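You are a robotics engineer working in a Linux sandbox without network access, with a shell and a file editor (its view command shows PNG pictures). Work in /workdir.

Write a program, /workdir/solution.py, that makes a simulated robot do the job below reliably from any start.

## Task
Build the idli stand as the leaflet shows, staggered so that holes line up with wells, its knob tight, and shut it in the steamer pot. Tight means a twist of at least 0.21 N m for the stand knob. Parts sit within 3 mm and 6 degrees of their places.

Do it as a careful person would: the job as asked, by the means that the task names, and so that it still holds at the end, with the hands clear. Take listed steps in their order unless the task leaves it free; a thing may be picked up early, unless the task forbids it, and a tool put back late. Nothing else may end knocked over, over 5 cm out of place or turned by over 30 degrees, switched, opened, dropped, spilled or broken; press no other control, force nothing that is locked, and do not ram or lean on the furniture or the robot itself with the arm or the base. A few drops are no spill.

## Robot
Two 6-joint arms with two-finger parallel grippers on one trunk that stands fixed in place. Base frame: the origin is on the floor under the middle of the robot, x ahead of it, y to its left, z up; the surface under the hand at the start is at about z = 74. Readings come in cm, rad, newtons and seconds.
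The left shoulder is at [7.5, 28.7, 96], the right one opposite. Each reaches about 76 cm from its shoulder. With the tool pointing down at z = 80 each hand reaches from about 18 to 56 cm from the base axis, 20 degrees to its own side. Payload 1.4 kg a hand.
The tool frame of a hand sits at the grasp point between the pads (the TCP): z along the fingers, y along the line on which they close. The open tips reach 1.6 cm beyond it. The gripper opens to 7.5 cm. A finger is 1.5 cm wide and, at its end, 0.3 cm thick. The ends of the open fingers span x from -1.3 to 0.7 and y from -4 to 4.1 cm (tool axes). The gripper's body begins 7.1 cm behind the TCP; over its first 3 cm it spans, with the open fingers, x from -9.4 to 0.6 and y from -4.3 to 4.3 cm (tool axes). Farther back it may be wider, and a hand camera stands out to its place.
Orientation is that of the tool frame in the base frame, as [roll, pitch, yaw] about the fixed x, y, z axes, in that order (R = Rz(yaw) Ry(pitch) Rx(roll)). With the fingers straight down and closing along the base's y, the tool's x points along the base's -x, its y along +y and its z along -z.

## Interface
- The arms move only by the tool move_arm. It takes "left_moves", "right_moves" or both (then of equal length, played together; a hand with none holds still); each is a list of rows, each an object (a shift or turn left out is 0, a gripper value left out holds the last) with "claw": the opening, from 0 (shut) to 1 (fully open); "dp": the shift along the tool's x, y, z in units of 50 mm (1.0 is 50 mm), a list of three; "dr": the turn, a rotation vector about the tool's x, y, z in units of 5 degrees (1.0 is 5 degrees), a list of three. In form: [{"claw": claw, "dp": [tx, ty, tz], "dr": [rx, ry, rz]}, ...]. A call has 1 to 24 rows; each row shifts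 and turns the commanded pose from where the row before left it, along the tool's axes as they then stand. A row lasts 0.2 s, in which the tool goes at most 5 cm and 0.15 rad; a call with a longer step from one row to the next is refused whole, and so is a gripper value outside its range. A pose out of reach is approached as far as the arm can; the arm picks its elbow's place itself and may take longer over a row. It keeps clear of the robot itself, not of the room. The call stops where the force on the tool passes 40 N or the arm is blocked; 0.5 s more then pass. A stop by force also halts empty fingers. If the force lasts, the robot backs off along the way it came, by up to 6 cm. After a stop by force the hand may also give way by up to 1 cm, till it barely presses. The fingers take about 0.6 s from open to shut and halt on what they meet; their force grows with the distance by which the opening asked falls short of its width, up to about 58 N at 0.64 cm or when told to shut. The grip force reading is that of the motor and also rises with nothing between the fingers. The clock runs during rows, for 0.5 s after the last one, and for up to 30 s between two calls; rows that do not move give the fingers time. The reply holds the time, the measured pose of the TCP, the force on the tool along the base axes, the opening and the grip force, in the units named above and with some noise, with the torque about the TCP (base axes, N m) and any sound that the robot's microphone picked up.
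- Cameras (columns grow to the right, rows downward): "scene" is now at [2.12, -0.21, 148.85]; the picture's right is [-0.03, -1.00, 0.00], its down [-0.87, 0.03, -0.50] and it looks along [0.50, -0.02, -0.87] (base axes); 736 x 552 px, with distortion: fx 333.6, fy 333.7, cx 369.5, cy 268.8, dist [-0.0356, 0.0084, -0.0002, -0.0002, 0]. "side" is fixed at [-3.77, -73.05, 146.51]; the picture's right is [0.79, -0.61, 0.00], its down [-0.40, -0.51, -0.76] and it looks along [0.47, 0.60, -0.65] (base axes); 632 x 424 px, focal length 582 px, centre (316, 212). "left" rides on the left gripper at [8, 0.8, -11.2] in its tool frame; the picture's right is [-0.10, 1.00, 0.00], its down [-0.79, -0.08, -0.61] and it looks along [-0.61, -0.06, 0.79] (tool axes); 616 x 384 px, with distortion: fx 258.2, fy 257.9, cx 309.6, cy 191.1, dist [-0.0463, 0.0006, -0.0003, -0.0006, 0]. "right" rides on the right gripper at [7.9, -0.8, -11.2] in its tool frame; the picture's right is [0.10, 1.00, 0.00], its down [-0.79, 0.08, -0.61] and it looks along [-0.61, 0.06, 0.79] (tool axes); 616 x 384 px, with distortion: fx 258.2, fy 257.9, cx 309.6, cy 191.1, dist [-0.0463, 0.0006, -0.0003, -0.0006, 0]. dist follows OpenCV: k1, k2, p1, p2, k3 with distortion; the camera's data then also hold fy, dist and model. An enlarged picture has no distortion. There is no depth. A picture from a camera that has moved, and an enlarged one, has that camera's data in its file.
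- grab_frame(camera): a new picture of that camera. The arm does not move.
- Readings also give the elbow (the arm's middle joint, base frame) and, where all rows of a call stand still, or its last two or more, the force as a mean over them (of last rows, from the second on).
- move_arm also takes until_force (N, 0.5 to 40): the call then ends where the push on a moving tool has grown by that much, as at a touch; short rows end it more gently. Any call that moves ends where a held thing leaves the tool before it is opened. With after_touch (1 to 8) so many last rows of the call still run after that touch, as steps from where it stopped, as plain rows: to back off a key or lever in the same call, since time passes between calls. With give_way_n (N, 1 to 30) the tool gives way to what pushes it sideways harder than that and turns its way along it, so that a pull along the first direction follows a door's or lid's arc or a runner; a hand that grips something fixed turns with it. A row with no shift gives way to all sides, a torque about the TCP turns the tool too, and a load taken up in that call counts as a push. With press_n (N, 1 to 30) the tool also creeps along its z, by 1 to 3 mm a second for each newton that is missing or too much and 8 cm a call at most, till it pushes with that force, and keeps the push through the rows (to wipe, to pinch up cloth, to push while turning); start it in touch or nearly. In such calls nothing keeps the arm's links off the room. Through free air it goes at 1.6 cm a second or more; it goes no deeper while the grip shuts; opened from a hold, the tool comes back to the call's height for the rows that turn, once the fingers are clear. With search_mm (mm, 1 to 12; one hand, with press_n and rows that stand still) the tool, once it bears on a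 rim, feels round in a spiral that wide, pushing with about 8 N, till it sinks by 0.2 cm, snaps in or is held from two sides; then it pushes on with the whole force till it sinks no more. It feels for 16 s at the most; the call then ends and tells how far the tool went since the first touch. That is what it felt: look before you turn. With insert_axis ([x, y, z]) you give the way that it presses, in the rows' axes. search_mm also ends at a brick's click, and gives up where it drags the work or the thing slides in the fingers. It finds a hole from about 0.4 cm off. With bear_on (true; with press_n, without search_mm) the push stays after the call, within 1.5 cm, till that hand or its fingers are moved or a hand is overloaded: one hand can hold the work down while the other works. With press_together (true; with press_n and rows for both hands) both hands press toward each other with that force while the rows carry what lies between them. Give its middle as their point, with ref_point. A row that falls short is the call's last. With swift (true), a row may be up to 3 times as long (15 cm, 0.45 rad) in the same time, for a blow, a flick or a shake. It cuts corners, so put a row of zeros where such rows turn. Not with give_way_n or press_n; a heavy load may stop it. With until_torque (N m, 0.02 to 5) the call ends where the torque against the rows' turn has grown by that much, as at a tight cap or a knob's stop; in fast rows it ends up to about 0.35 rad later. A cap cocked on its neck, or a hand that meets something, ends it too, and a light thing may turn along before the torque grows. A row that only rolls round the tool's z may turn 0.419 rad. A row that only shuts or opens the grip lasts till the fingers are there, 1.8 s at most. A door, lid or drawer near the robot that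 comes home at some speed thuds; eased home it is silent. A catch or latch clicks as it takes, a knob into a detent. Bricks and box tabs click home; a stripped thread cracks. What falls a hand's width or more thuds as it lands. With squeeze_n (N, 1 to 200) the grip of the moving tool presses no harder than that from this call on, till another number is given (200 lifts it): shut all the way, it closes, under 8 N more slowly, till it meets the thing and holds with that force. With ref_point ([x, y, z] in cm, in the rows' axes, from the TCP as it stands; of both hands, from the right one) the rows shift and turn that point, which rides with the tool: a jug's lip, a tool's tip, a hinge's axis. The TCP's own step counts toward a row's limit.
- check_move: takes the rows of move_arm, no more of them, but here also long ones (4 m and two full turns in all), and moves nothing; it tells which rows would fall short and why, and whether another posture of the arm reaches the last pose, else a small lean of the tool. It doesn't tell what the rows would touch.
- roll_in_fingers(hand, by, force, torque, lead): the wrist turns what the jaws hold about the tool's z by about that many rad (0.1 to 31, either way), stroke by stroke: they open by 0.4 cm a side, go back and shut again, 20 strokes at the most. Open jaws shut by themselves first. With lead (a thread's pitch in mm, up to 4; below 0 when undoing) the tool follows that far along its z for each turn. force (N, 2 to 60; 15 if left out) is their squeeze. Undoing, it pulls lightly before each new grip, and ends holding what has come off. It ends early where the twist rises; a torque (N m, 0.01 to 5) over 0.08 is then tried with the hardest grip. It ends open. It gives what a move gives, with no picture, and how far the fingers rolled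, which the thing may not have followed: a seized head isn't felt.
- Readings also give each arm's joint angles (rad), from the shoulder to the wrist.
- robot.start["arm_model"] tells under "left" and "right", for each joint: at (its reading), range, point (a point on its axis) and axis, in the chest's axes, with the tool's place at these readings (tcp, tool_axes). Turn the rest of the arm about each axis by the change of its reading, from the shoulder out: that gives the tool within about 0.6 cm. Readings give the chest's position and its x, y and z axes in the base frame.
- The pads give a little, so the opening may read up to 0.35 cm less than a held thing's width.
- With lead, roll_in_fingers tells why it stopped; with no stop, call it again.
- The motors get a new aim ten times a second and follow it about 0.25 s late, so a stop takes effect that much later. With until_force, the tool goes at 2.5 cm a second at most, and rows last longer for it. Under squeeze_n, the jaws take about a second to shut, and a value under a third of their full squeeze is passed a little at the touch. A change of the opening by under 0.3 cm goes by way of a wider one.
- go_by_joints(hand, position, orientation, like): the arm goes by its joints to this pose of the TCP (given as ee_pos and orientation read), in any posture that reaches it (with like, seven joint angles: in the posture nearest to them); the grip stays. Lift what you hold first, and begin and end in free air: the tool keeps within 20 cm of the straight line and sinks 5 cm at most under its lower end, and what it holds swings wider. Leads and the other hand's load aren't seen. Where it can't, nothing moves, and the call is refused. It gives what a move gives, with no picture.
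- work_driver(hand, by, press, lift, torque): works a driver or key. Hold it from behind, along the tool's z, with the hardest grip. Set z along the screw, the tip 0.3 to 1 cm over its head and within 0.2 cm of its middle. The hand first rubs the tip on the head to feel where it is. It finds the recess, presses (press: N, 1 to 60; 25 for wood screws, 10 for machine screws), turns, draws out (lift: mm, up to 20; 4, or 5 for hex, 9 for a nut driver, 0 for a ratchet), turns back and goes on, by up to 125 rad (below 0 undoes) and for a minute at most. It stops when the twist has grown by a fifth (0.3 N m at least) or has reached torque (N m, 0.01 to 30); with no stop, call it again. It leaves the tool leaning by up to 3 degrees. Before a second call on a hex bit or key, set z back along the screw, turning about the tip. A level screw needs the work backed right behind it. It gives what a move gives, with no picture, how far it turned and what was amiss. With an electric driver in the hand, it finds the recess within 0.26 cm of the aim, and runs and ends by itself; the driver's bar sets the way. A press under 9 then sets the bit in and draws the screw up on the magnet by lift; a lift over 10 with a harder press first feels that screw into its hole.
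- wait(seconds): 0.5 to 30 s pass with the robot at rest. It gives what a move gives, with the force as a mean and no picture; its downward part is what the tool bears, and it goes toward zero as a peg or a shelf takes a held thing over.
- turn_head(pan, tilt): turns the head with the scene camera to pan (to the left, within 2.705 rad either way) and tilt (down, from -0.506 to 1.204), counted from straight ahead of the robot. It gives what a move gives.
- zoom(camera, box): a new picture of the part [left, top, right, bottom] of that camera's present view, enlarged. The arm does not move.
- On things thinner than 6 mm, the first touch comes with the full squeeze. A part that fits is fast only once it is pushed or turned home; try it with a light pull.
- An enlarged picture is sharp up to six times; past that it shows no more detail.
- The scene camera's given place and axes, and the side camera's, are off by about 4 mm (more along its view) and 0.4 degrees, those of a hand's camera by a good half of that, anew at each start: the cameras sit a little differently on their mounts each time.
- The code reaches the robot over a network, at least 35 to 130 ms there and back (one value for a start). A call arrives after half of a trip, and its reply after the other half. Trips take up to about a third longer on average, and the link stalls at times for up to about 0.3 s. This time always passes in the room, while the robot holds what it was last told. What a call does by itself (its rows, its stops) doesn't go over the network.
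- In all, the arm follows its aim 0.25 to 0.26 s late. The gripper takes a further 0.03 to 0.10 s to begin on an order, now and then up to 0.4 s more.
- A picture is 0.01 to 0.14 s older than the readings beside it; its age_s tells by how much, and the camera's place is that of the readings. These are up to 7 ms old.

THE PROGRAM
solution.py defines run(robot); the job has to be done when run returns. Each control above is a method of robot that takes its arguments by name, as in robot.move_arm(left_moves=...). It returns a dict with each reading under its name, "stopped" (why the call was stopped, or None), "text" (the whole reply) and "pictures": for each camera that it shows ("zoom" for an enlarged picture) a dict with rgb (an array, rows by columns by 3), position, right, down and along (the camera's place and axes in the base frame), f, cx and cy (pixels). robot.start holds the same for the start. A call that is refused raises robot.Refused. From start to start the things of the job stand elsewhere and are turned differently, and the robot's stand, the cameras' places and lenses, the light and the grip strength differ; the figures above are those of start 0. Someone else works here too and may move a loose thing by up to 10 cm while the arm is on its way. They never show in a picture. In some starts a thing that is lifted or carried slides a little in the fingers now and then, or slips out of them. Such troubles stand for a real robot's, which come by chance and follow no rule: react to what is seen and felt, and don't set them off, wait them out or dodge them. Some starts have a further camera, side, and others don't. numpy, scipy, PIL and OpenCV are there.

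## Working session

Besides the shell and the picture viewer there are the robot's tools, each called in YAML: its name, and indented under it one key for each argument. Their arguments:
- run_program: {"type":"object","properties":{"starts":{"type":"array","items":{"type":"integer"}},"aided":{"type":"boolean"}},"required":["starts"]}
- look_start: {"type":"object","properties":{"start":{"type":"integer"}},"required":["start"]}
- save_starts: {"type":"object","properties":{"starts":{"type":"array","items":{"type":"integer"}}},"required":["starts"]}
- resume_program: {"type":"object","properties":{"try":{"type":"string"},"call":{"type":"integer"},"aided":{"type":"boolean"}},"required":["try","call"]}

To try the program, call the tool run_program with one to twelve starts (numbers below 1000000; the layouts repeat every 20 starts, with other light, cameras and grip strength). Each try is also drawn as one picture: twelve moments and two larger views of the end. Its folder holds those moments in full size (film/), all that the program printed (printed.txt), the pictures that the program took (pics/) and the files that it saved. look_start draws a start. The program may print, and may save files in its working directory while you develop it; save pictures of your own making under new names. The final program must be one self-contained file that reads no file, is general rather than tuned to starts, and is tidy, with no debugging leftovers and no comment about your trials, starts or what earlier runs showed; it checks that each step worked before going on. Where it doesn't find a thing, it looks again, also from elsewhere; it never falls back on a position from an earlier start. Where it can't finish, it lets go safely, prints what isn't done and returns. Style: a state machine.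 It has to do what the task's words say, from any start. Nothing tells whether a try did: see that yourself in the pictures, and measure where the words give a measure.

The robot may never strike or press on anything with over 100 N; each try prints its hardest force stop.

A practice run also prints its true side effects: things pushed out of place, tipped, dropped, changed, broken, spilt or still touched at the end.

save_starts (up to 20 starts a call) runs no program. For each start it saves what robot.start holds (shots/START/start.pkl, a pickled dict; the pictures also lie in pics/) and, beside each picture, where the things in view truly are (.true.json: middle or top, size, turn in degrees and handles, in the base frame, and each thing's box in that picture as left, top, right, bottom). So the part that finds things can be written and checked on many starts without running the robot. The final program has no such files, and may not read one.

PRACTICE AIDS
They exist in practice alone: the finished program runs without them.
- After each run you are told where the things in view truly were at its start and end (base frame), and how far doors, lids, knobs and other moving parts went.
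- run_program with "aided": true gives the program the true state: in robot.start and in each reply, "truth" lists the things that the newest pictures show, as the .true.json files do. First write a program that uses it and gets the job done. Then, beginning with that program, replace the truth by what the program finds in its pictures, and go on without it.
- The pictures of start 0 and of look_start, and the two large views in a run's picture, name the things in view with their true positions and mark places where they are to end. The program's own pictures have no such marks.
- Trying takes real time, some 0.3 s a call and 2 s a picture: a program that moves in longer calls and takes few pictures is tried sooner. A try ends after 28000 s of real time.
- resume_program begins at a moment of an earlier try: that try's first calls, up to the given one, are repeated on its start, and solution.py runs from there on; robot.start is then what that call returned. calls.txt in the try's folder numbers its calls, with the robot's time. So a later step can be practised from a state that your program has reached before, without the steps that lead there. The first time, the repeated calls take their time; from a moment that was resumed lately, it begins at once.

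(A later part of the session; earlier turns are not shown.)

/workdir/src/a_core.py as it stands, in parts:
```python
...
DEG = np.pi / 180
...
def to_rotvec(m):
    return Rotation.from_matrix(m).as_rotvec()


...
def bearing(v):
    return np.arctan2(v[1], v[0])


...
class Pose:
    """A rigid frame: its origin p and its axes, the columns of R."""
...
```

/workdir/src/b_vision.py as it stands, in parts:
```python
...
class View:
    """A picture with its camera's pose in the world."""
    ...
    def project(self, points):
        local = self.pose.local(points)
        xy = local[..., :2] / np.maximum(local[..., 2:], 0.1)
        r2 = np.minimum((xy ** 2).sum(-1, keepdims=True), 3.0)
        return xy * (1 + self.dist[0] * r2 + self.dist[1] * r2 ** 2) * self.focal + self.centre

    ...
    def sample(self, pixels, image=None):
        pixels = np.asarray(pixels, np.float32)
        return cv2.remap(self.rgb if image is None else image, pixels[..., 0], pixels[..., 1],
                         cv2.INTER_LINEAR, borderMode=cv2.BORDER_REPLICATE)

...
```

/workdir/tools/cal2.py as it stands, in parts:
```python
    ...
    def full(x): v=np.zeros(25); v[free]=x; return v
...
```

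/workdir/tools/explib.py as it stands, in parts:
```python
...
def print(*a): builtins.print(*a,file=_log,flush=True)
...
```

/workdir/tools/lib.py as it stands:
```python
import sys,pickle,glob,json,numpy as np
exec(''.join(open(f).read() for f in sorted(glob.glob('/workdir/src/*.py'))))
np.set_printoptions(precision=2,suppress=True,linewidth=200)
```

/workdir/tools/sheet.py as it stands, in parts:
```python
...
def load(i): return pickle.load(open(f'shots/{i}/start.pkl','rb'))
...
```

```bash
cd /workdir; ls runs/017_start20 runs/017_start20/* | head -50; python3 -c "
import pickle
d=pickle.load(open('runs/017_start20/data.pkl','rb'))
for x in d: print({k:(v if k in('tag','kind','side','n','tilt','w') else '.') for k,v in x.items()})
for t in d[0]['truth']: print(t)
"; cat runs/017_start25/log.txt
```

```text
runs/017_start20/calls.txt
runs/017_start20/data.pkl
runs/017_start20/film.png
runs/017_start20/log.txt
runs/017_start20/printed.txt
runs/017_start20/solution.py

runs/017_start20:
calls.txt
data.pkl
film
film.png
log.txt
pics
printed.txt
solution.py

runs/017_start20/film:
00_0s.png
01_7s.png
02_7s.png
03_13s.png
04_25s.png
05_37s.png
06_50s.png
07_62s.png
08_74s.png
09_79s.png
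10_92s.png
11_99s.png

runs/017_start20/pics:
000_left.json
000_left.png
000_right.json
000_right.png
000_scene.json
000_scene.png
000_side.json
000_side.png
006_scene.json
006_scene.png
007_zoom.json
007_zoom.png
008_zoom.json
008_zoom.png
009_zoom.json
009_zoom.png
010_scene.json
010_scene.png
{'tag': 'scene', 'png': '.', 'f': '.', 'fy': '.', 'cx': '.', 'cy': '.', 'dist': '.', 'p': '.', 'R': '.', 'truth': '.'}
{'tag': 'tile', 'png': '.', 'f': '.', 'fy': '.', 'cx': '.', 'cy': '.', 'dist': '.', 'p': '.', 'R': '.', 'truth': '.'}
{'tag': 'tile', 'png': '.', 'f': '.', 'fy': '.', 'cx': '.', 'cy': '.', 'dist': '.', 'p': '.', 'R': '.', 'truth': '.'}
{'tag': 'tile', 'png': '.', 'f': '.', 'fy': '.', 'cx': '.', 'cy': '.', 'dist': '.', 'p': '.', 'R': '.', 'truth': '.'}
{'tag': 'plate', 'png': '.', 'f': '.', 'fy': '.', 'cx': '.', 'cy': '.', 'dist': '.', 'p': '.', 'R': '.', 'truth': '.', 'at': '.'}
{'tag': 'plate', 'png': '.', 'f': '.', 'fy': '.', 'cx': '.', 'cy': '.', 'dist': '.', 'p': '.', 'R': '.', 'truth': '.', 'at': '.'}
{'tag': 'plate', 'png': '.', 'f': '.', 'fy': '.', 'cx': '.', 'cy': '.', 'dist': '.', 'p': '.', 'R': '.', 'truth': '.', 'at': '.'}
{'tag': 'plate', 'png': '.', 'f': '.', 'fy': '.', 'cx': '.', 'cy': '.', 'dist': '.', 'p': '.', 'R': '.', 'truth': '.', 'at': '.'}
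{'tag': 'stand', 'png': '.', 'f': '.', 'fy': '.', 'cx': '.', 'cy': '.', 'dist': '.', 'p': '.', 'R': '.', 'truth': '.', 'at': '.'}
{'tag': 'pot', 'png': '.', 'f': '.', 'fy': '.', 'cx': '.', 'cy': '.', 'dist': '.', 'p': '.', 'R': '.', 'truth': '.', 'at': '.'}
{'tag': 'lid', 'png': '.', 'f': '.', 'fy': '.', 'cx': '.', 'cy': '.', 'dist': '.', 'p': '.', 'R': '.', 'truth': '.', 'at': '.'}
{'tag': 'knob', 'png': '.', 'f': '.', 'fy': '.', 'cx': '.', 'cy': '.', 'dist': '.', 'p': '.', 'R': '.', 'truth': '.', 'at': '.'}
{'tag': 'level', 'p': '.', 'R': '.', 'plates': '.'}
{'tag': 'cal', 'png': '.', 'f': '.', 'fy': '.', 'cx': '.', 'cy': '.', 'dist': '.', 'p': '.', 'R': '.', 'truth': '.', 'side': 'left', 'reading': '.', 'raw': '.', 'seen': '.', 'n': np.int64(58)}
{'tag': 'cal', 'png': '.', 'f': '.', 'fy': '.', 'cx': '.', 'cy': '.', 'dist': '.', 'p': '.', 'R': '.', 'truth': '.', 'side': 'left', 'reading': '.', 'raw': '.', 'seen': '.', 'n': np.int64(44)}
{'tag': 'cal', 'png': '.', 'f': '.', 'fy': '.', 'cx': '.', 'cy': '.', 'dist': '.', 'p': '.', 'R': '.', 'truth': '.', 'side': 'left', 'reading': '.', 'raw': '.', 'seen': '.', 'n': np.int64(47)}
{'tag': 'cal', 'png': '.', 'f': '.', 'fy': '.', 'cx': '.', 'cy': '.', 'dist': '.', 'p': '.', 'R': '.', 'truth': '.', 'side': 'left', 'reading': '.', 'raw': '.', 'seen': '.', 'n': np.int64(63)}
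{'tag': 'cal', 'png': '.', 'f': '.', 'fy': '.', 'cx': '.', 'cy': '.', 'dist': '.', 'p': '.', 'R': '.', 'truth': '.', 'side': 'left', 'reading': '.', 'raw': '.', 'seen': '.', 'n': np.int64(50)}
{'tag': 'cal', 'png': '.', 'f': '.', 'fy': '.', 'cx': '.', 'cy': '.', 'dist': '.', 'p': '.', 'R': '.', 'truth': '.', 'side': 'left', 'reading': '.', 'raw': '.', 'seen': '.', 'n': np.int64(40)}
{'tag': 'cal', 'png': '.', 'f': '.', 'fy': '.', 'cx': '.', 'cy': '.', 'dist': '.', 'p': '.', 'R': '.', 'truth': '.', 'side': 'left', 'reading': '.', 'raw': '.', 'seen': '.', 'n': np.int64(54)}
{'tag': 'arm', 'side': 'left', 'error': '.', 'mount': '.', 'base': '.', 'n': 7}
{'tag': 'hover', 'png': '.', 'f': '.', 'fy': '.', 'cx': '.', 'cy': '.', 'dist': '.', 'p': '.', 'R': '.', 'truth': '.', 'kind': 'plate', 'at': '.', 'yaw': '.', 'tip': '.', 'w': 3.29, 'tilt': np.float64(0.2792526803190927)}
{'tag': 'near', 'png': '.', 'f': '.', 'fy': '.', 'cx': '.', 'cy': '.', 'dist': '.', 'p': '.', 'R': '.', 'truth': '.', 'kind': 'plate', 'at': '.', 'yaw': '.', 'tip': '.', 'w': 3.29, 'tilt': np.float64(0.2792526803190927)}
{'tag': 'hover', 'png': '.', 'f': '.', 'fy': '.', 'cx': '.', 'cy': '.', 'dist': '.', 'p': '.', 'R': '.', 'truth': '.', 'kind': 'stand', 'at': '.', 'yaw': '.', 'tip': '.', 'w': 3.06, 'tilt': np.float64(0.8203047484373349)}
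{'tag': 'near', 'png': '.', 'f': '.', 'fy': '.', 'cx': '.', 'cy': '.', 'dist': '.', 'p': '.', 'R': '.', 'truth': '.', 'kind': 'stand', 'at': '.', 'yaw': '.', 'tip': '.', 'w': 3.06, 'tilt': np.float64(0.8203047484373349)}
{'tag': 'cal', 'png': '.', 'f': '.', 'fy': '.', 'cx': '.', 'cy': '.', 'dist': '.', 'p': '.', 'R': '.', 'truth': '.', 'side': 'right', 'reading': '.', 'raw': '.', 'seen': '.', 'n': np.int64(16)}
{'tag': 'cal', 'png': '.', 'f': '.', 'fy': '.', 'cx': '.', 'cy': '.', 'dist': '.', 'p': '.', 'R': '.', 'truth': '.', 'side': 'right', 'reading': '.', 'raw': '.', 'seen': '.', 'n': np.int64(12)}
{'tag': 'cal', 'png': '.', 'f': '.', 'fy': '.', 'cx': '.', 'cy': '.', 'dist': '.', 'p': '.', 'R': '.', 'truth': '.', 'side': 'right', 'reading': '.', 'raw': '.', 'seen': '.', 'n': np.int64(17)}
{'tag': 'cal', 'png': '.', 'f': '.', 'fy': '.', 'cx': '.', 'cy': '.', 'dist': '.', 'p': '.', 'R': '.', 'truth': '.', 'side': 'right', 'reading': '.', 'raw': '.', 'seen': '.', 'n': np.int64(54)}
{'tag': 'cal', 'png': '.', 'f': '.', 'fy': '.', 'cx': '.', 'cy': '.', 'dist': '.', 'p': '.', 'R': '.', 'truth': '.', 'side': 'right', 'reading': '.', 'raw': '.', 'seen': '.', 'n': np.int64(57)}
{'tag': 'cal', 'png': '.', 'f': '.', 'fy': '.', 'cx': '.', 'cy': '.', 'dist': '.', 'p': '.', 'R': '.', 'truth': '.', 'side': 'right', 'reading': '.', 'raw': '.', 'seen': '.', 'n': np.int64(69)}
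{'tag': 'cal', 'png': '.', 'f': '.', 'fy': '.', 'cx': '.', 'cy': '.', 'dist': '.', 'p': '.', 'R': '.', 'truth': '.', 'side': 'right', 'reading': '.', 'raw': '.', 'seen': '.', 'n': np.int64(61)}
{'tag': 'arm', 'side': 'right', 'error': '.', 'mount': '.', 'base': '.', 'n': 4}
{'tag': 'hover', 'png': '.', 'f': '.', 'fy': '.', 'cx': '.', 'cy': '.', 'dist': '.', 'p': '.', 'R': '.', 'truth': '.', 'kind': 'spacer', 'at': '.', 'yaw': '.', 'tip': '.', 'w': 3.13, 'tilt': np.float64(0.2792526803190927)}
{'tag': 'near', 'png': '.', 'f': '.', 'fy': '.', 'cx': '.', 'cy': '.', 'dist': '.', 'p': '.', 'R': '.', 'truth': '.', 'kind': 'spacer', 'at': '.', 'yaw': '.', 'tip': '.', 'w': 3.13, 'tilt': np.float64(0.2792526803190927)}
{'tag': 'hover', 'png': '.', 'f': '.', 'fy': '.', 'cx': '.', 'cy': '.', 'dist': '.', 'p': '.', 'R': '.', 'truth': '.', 'kind': 'spacer', 'at': '.', 'yaw': '.', 'tip': '.', 'w': 3.13, 'tilt': np.float64(0.4363323129985824)}
{'tag': 'near', 'png': '.', 'f': '.', 'fy': '.', 'cx': '.', 'cy': '.', 'dist': '.', 'p': '.', 'R': '.', 'truth': '.', 'kind': 'spacer', 'at': '.', 'yaw': '.', 'tip': '.', 'w': 3.13, 'tilt': np.float64(0.4363323129985824)}
{'tag': 'hover', 'png': '.', 'f': '.', 'fy': '.', 'cx': '.', 'cy': '.', 'dist': '.', 'p': '.', 'R': '.', 'truth': '.', 'kind': 'knob', 'at': '.', 'yaw': '.', 'tip': '.', 'w': 4.52, 'tilt': np.float64(0.8203047484373349)}
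{'tag': 'near', 'png': '.', 'f': '.', 'fy': '.', 'cx': '.', 'cy': '.', 'dist': '.', 'p': '.', 'R': '.', 'truth': '.', 'kind': 'knob', 'at': '.', 'yaw': '.', 'tip': '.', 'w': 4.52, 'tilt': np.float64(0.8203047484373349)}
{'tag': 'hover', 'png': '.', 'f': '.', 'fy': '.', 'cx': '.', 'cy': '.', 'dist': '.', 'p': '.', 'R': '.', 'truth': '.', 'kind': 'lid', 'at': '.', 'yaw': '.', 'tip': '.', 'w': 4.69, 'tilt': np.float64(0.2792526803190927)}
{'tag': 'near', 'png': '.', 'f': '.', 'fy': '.', 'cx': '.', 'cy': '.', 'dist': '.', 'p': '.', 'R': '.', 'truth': '.', 'kind': 'lid', 'at': '.', 'yaw': '.', 'tip': '.', 'w': 4.69, 'tilt': np.float64(0.2792526803190927)}
{'tag': 'hover', 'png': '.', 'f': '.', 'fy': '.', 'cx': '.', 'cy': '.', 'dist': '.', 'p': '.', 'R': '.', 'truth': '.', 'kind': 'stand', 'at': '.', 'yaw': '.', 'tip': '.', 'w': 3.11, 'tilt': np.float64(0.8203047484373349)}
{'tag': 'near', 'png': '.', 'f': '.', 'fy': '.', 'cx': '.', 'cy': '.', 'dist': '.', 'p': '.', 'R': '.', 'truth': '.', 'kind': 'stand', 'at': '.', 'yaw': '.', 'tip': '.', 'w': 3.11, 'tilt': np.float64(0.8203047484373349)}
{'name': 'idli stand', 'centre': [50.1, -3.8, 82.1], 'size': [11.2, 11.2, 16.3], 'yaw': 79.0, 'tilt': 0, 'foot_top_z': [74.0, 90.3]}
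{'name': 'spacer sleeve', 'centre': [34.5, -3.1, 75.0], 'size': [1.6, 1.6, 2.0], 'yaw': -71.0, 'tilt': 0, 'foot_top_z': [74.0, 76.0]}
{'name': 'idli plate', 'centre': [36.7, 36.1, 75.5], 'size': [15.3, 15.3, 2.3], 'yaw': -89.0, 'tilt': 0, 'foot_top_z': [74.4, 76.7]}
{'name': 'spacer sleeve', 'centre': [26.4, -21.1, 75.0], 'size': [1.6, 1.6, 2.0], 'yaw': -155.0, 'tilt': 0, 'foot_top_z': [74.0, 76.0]}
{'name': 'idli plate', 'centre': [36.9, 18.1, 75.5], 'size': [15.3, 15.3, 2.3], 'yaw': -64.0, 'tilt': 0, 'foot_top_z': [74.4, 76.7]}
{'name': 'spacer sleeve', 'centre': [61.2, -7.6, 75.0], 'size': [1.6, 1.6, 2.0], 'yaw': -143.0, 'tilt': 0, 'foot_top_z': [74.0, 76.0]}
{'name': 'idli plate', 'centre': [54.8, 36.4, 75.5], 'size': [15.3, 15.3, 2.3], 'yaw': -129.0, 'tilt': 0, 'foot_top_z': [74.4, 76.7]}
{'name': 'spacer sleeve', 'centre': [30.4, 2.4, 75.0], 'size': [1.6, 1.6, 2.0], 'yaw': -115.0, 'tilt': 0, 'foot_top_z': [74.0, 76.0]}
{'name': 'idli plate', 'centre': [55.0, 18.3, 75.5], 'size': [15.3, 15.3, 2.3], 'yaw': -79.0, 'tilt': 0, 'foot_top_z': [74.4, 76.7]}
{'name': 'steamer pot', 'centre': [54.7, -27.0, 81.8], 'size': [23.9, 18.2, 15.5], 'yaw': -45.0, 'tilt': 0, 'foot_top_z': [74.0, 89.5]}
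{'name': 'steamer lid', 'centre': [38.2, -40.5, 77.8], 'size': [18.2, 18.2, 7.7], 'yaw': -90.0, 'tilt': 0, 'foot_top_z': [74.0, 81.7]}
{'name': 'stand knob', 'centre': [35.4, -17.0, 76.0], 'size': [3.0, 3.0, 3.3], 'yaw': -104.0, 'tilt': 0, 'foot_top_z': [74.4, 77.7]}
{'name': 'teal tray', 'centre': [45.9, 27.2, 74.5], 'size': [35.0, 35.0, 1.1], 'yaw': -89.0, 'tilt': 0, 'foot_top_z': [74.0, 75.1]}
```

```bash
cd /workdir; cat > tools/data.py <<'EOF'
exec(open('/workdir/tools/lib.py').read())
STARTS=[20,21,23,25,26,28,32,35]
def load(s): return pickle.load(open(f'/workdir/runs/017_start{s}/data.pkl','rb'))
def view_of(d,by=None):
    rgb=cv2.imdecode(d['png'],1) if 'png' in d else d['rgb']
    pose=Pose(d['p'],d['R'])
    return View(dict(rgb=rgb,f=d['f'],fy=d['fy'],cx=d['cx'],cy=d['cy'],dist=d['dist']),pose if by is None else by@pose)
def level_of(D):
    l=[d for d in D if d['tag']=='level'][0]; return Pose(l['p'],l['R'])
def sheet(ims,cols,w,out,labels=None):
    o=[]
    for i,im in enumerate(ims):
        im=np.clip(im,0,255).astype(np.uint8)
        if im.ndim==2: im=np.dstack([im]*3)
        s=w/im.shape[1]; im=cv2.resize(np.ascontiguousarray(im[...,::-1]),(w,int(im.shape[0]*s)),interpolation=cv2.INTER_AREA if s<1 else cv2.INTER_CUBIC)
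        if labels: cv2.putText(im,str(labels[i]),(4,16),0,0.5,(0,255,255),1)
        o.append(im)
    rows=[]
    for i in range(0,len(o),cols):
        g=o[i:i+cols]; h=max(a.shape[0] for a in g); R=np.zeros((h,w*cols,3),np.uint8)
        for j,a in enumerate(g): R[:a.shape[0],j*w:j*w+w]=a
        rows.append(R)
    cv2.imwrite(out,np.vstack(rows))
EOF
python3 - <<'EOF'
exec(open('/workdir/tools/data.py').read())
ims=[];lab=[]
for s in (20,21,25):
    D=load(s)
    for d in [d for d in D if d['tag']=='tile'][::-1]: v=view_of(d); ims.append(v.rgb); lab.append(s); print(v.size,v.focal)
sheet(ims,3,640,'v/t.png',lab)
EOF
```

```text
[736 550] [886.3 886.3]
[736 550] [911.1 911.1]
[736 550] [905.4 905.4]
[736 550] [887.8 887.8]
[736 550] [912.1 912.1]
[736 550] [905.3 905.3]
[736 550] [887.4 887.4]
[736 550] [907.4 907.4]
[736 550] [904. 904.]
```

View /workdir/v/t.png

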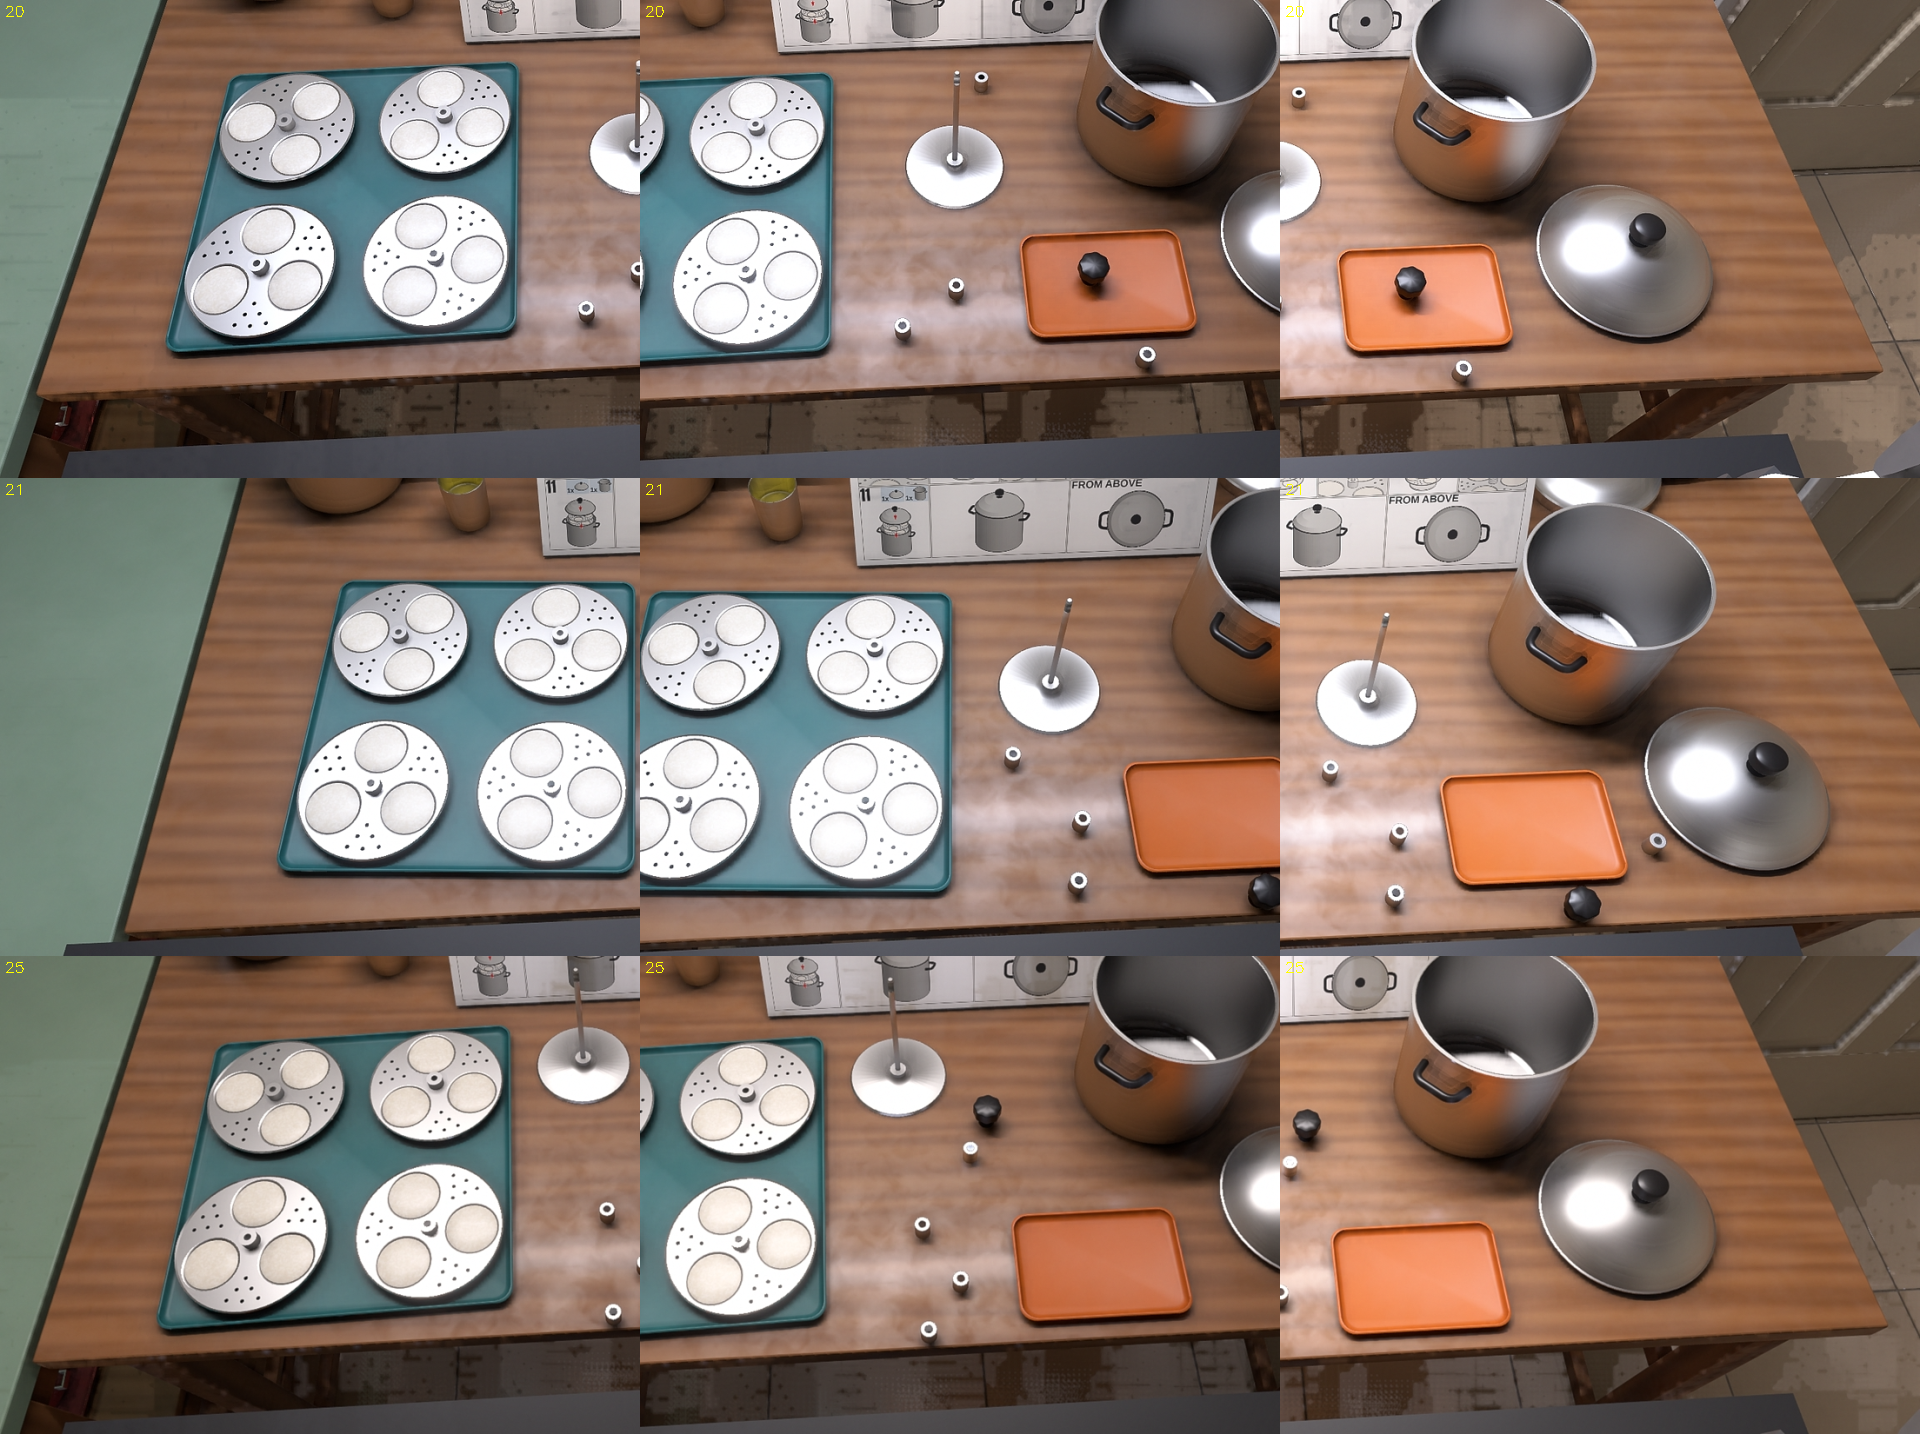

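```bash
cd /workdir; python3 - <<'EOF'
exec(open('/workdir/tools/data.py').read())
ims=[];lab=[]
for s in (20,23,28,32):
    D=load(s)
    for tag in ('stand','pot','lid','knob'):
        for d in [d for d in D if d['tag']==tag][:1]: v=view_of(d); ims.append(v.rgb); lab.append(s)
sheet(ims,4,480,'v/t.png',lab)
ims=[];lab=[]
for s in (20,28,):
    D=load(s)
    for d in [d for d in D if d['tag'] in('hover','near')]: v=view_of(d); ims.append(v.rgb[::-1,::-1]); lab.append('%d %s %s %.0f'%(s,d['tag'],d['kind'],d['tilt']/DEG))
sheet(ims,5,390,'v/t2.png',lab)
EOF
```

```text
(no output)
```

View /workdir/v/t.png

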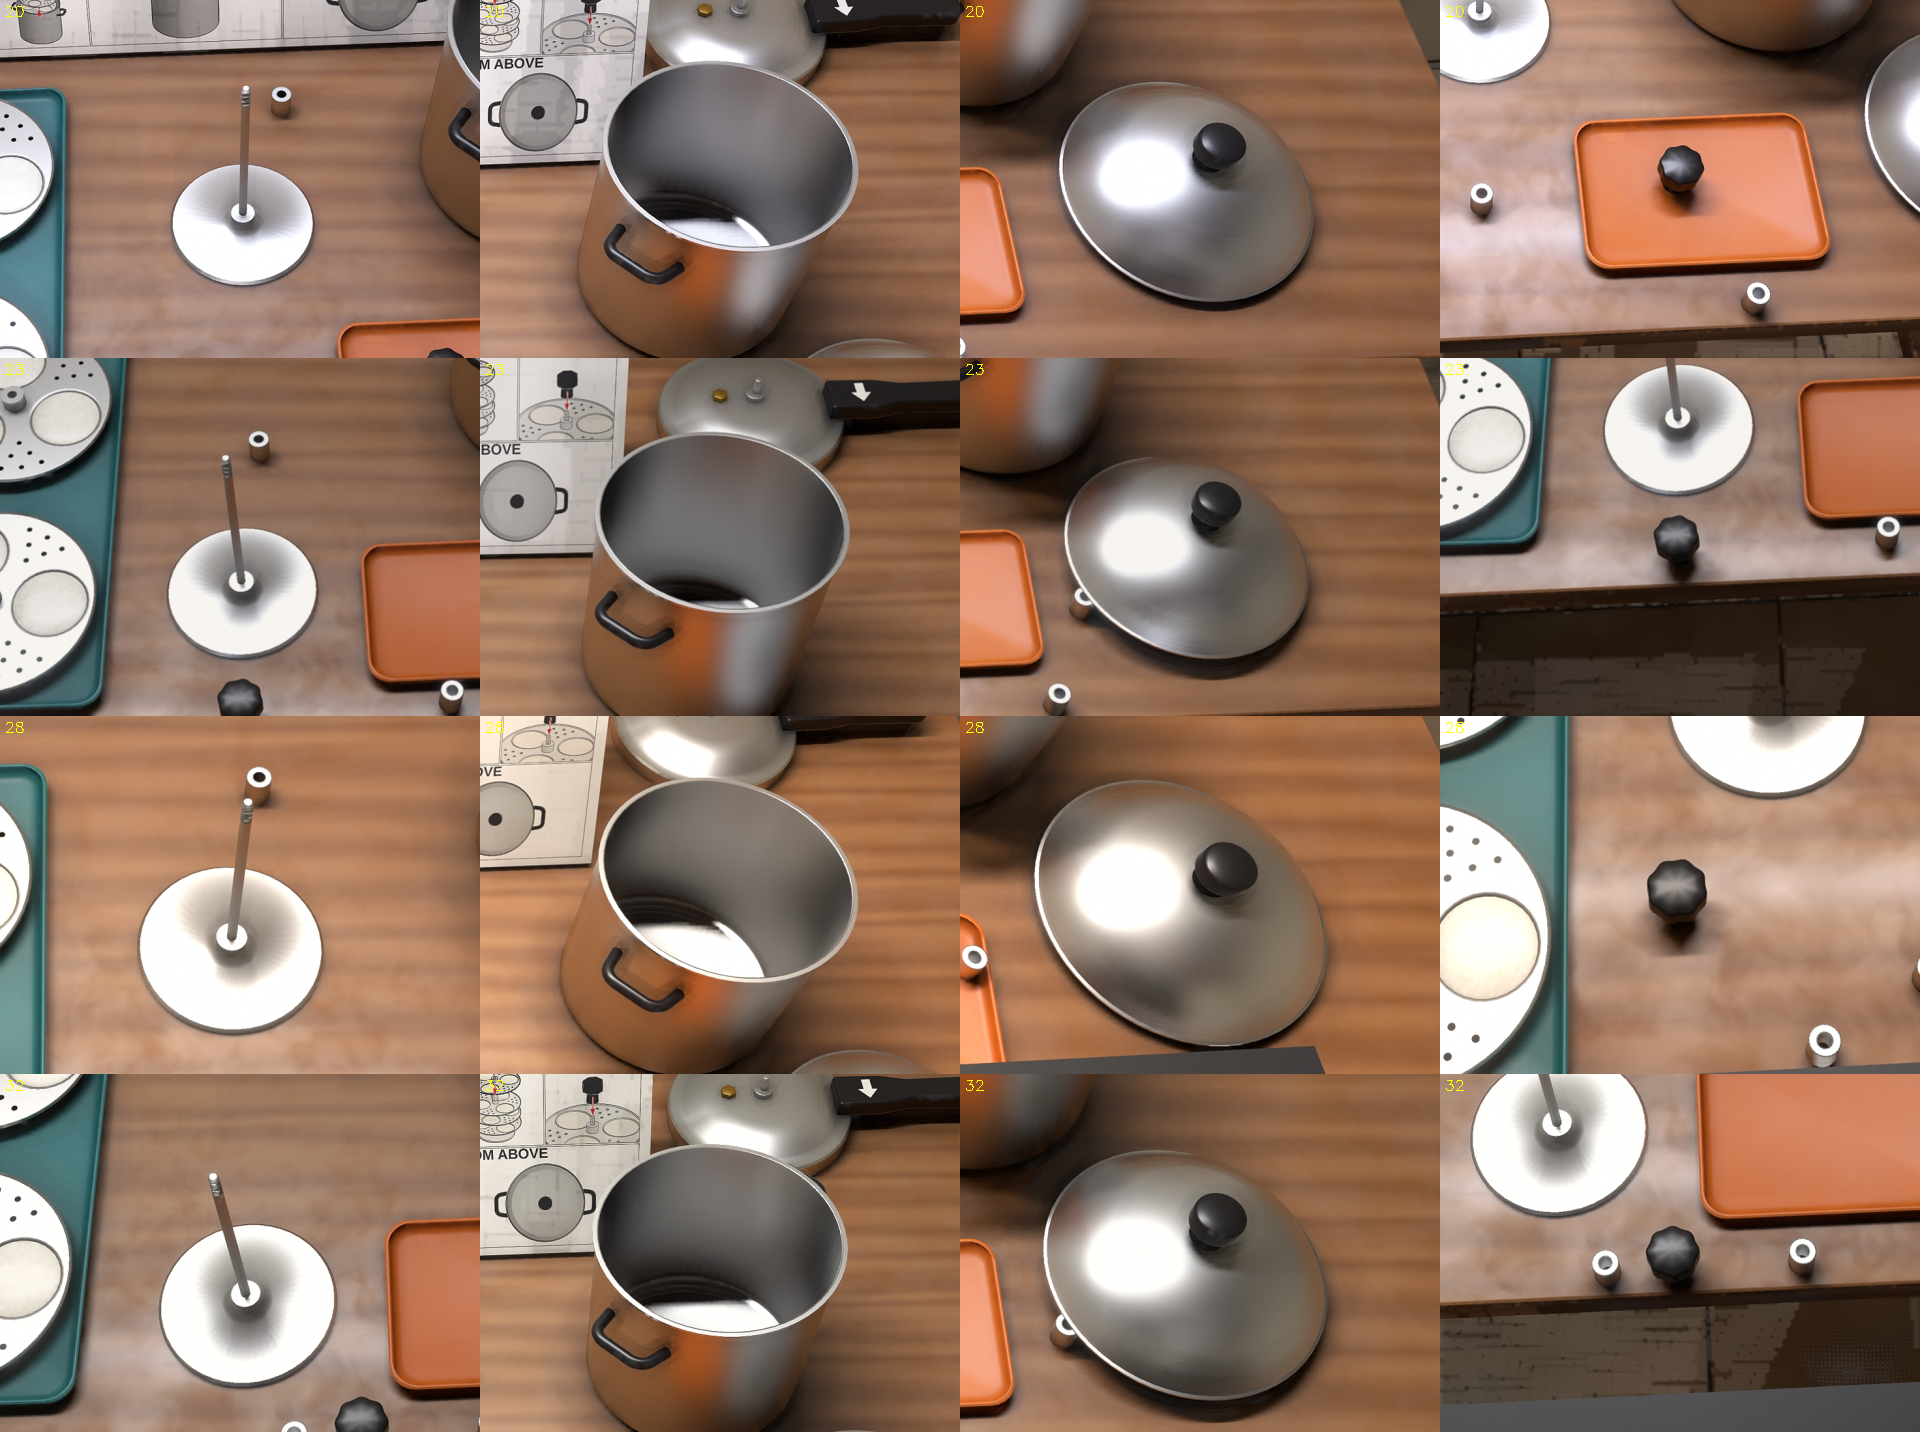

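View /workdir/v/t2.png

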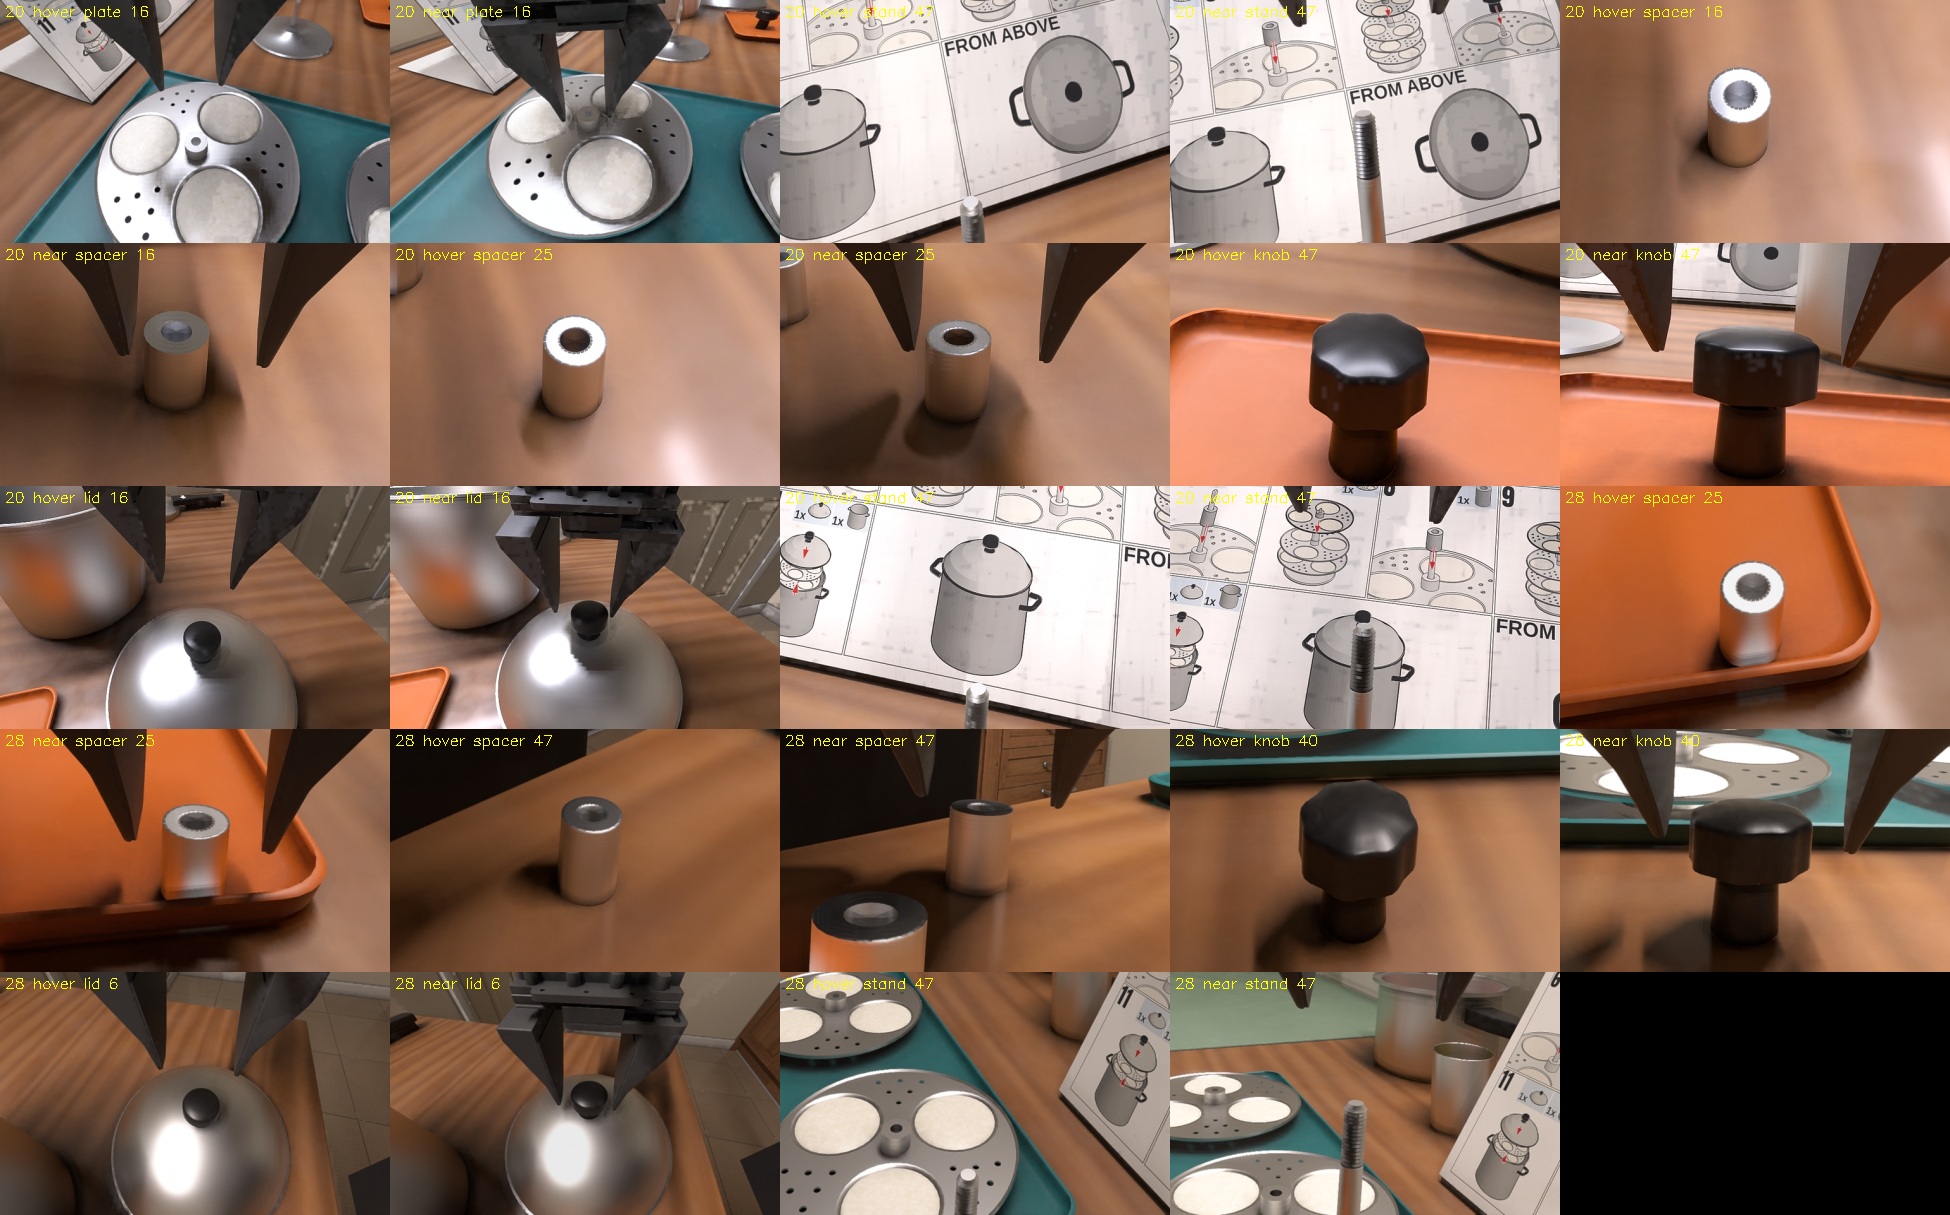

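```bash
cd /workdir
python3 - <<'EOF'
exec(open('/workdir/tools/data.py').read())
def polar(v,c,z,r0,r1,n=160):
    a=bearing(v.pose.p-c)+np.linspace(-np.pi,np.pi,720); r=np.linspace(r1,r0,n)
    P=np.stack([c[0]+r[:,None]*np.cos(a),c[1]+r[:,None]*np.sin(a),np.full((n,720),z)],-1)
    im=v.sample(v.project(P)).copy()
    for rr in np.arange(np.ceil(r0*2)/2,r1,0.5):
        y=int((r1-rr)/(r1-r0)*(n-1)); im[y,::12]=(0,255,0)
    return im
ims=[];lab=[]
for s in (20,28,21):
    D=load(s); by=level_of(D)
    for tag,z,r0,r1 in (('pot',89.5,8,10),('lid',74.8,8,10),('stand',74.3,4.6,6.6),('plate',75.5,6.6,8.6)):
        d=[d for d in D if d['tag']==tag][0]; ims.append(polar(view_of(d,by),np.array(d['at']),z,r0,r1)); lab.append((s,tag,z,r0,r1))
    print([ (t['name'],t['centre'],t['tilt'],t['foot_top_z']) for t in D[0]['truth'] if 'lid' in t['name']], by.p,to_rotvec(by.R)/DEG)
sheet(ims,2,900,'v/t.png',lab)
EOF
```

```text
[('steamer lid', [38.2, -40.5, 77.8], 0, [74.0, 81.7])] [-0.71  0.03 -0.04] [-0.12 -0.1   0.03]
[('steamer lid', [28.2, -45.5, 77.8], 0, [74.0, 81.7])] [ 0.3  -0.35 -0.66] [-0.1  -0.22 -0.  ]
[('steamer lid', [33.2, -50.5, 77.8], 0, [74.0, 81.7])] [0.61 0.29 0.06] [ 0.13 -0.2   0.2 ]
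```

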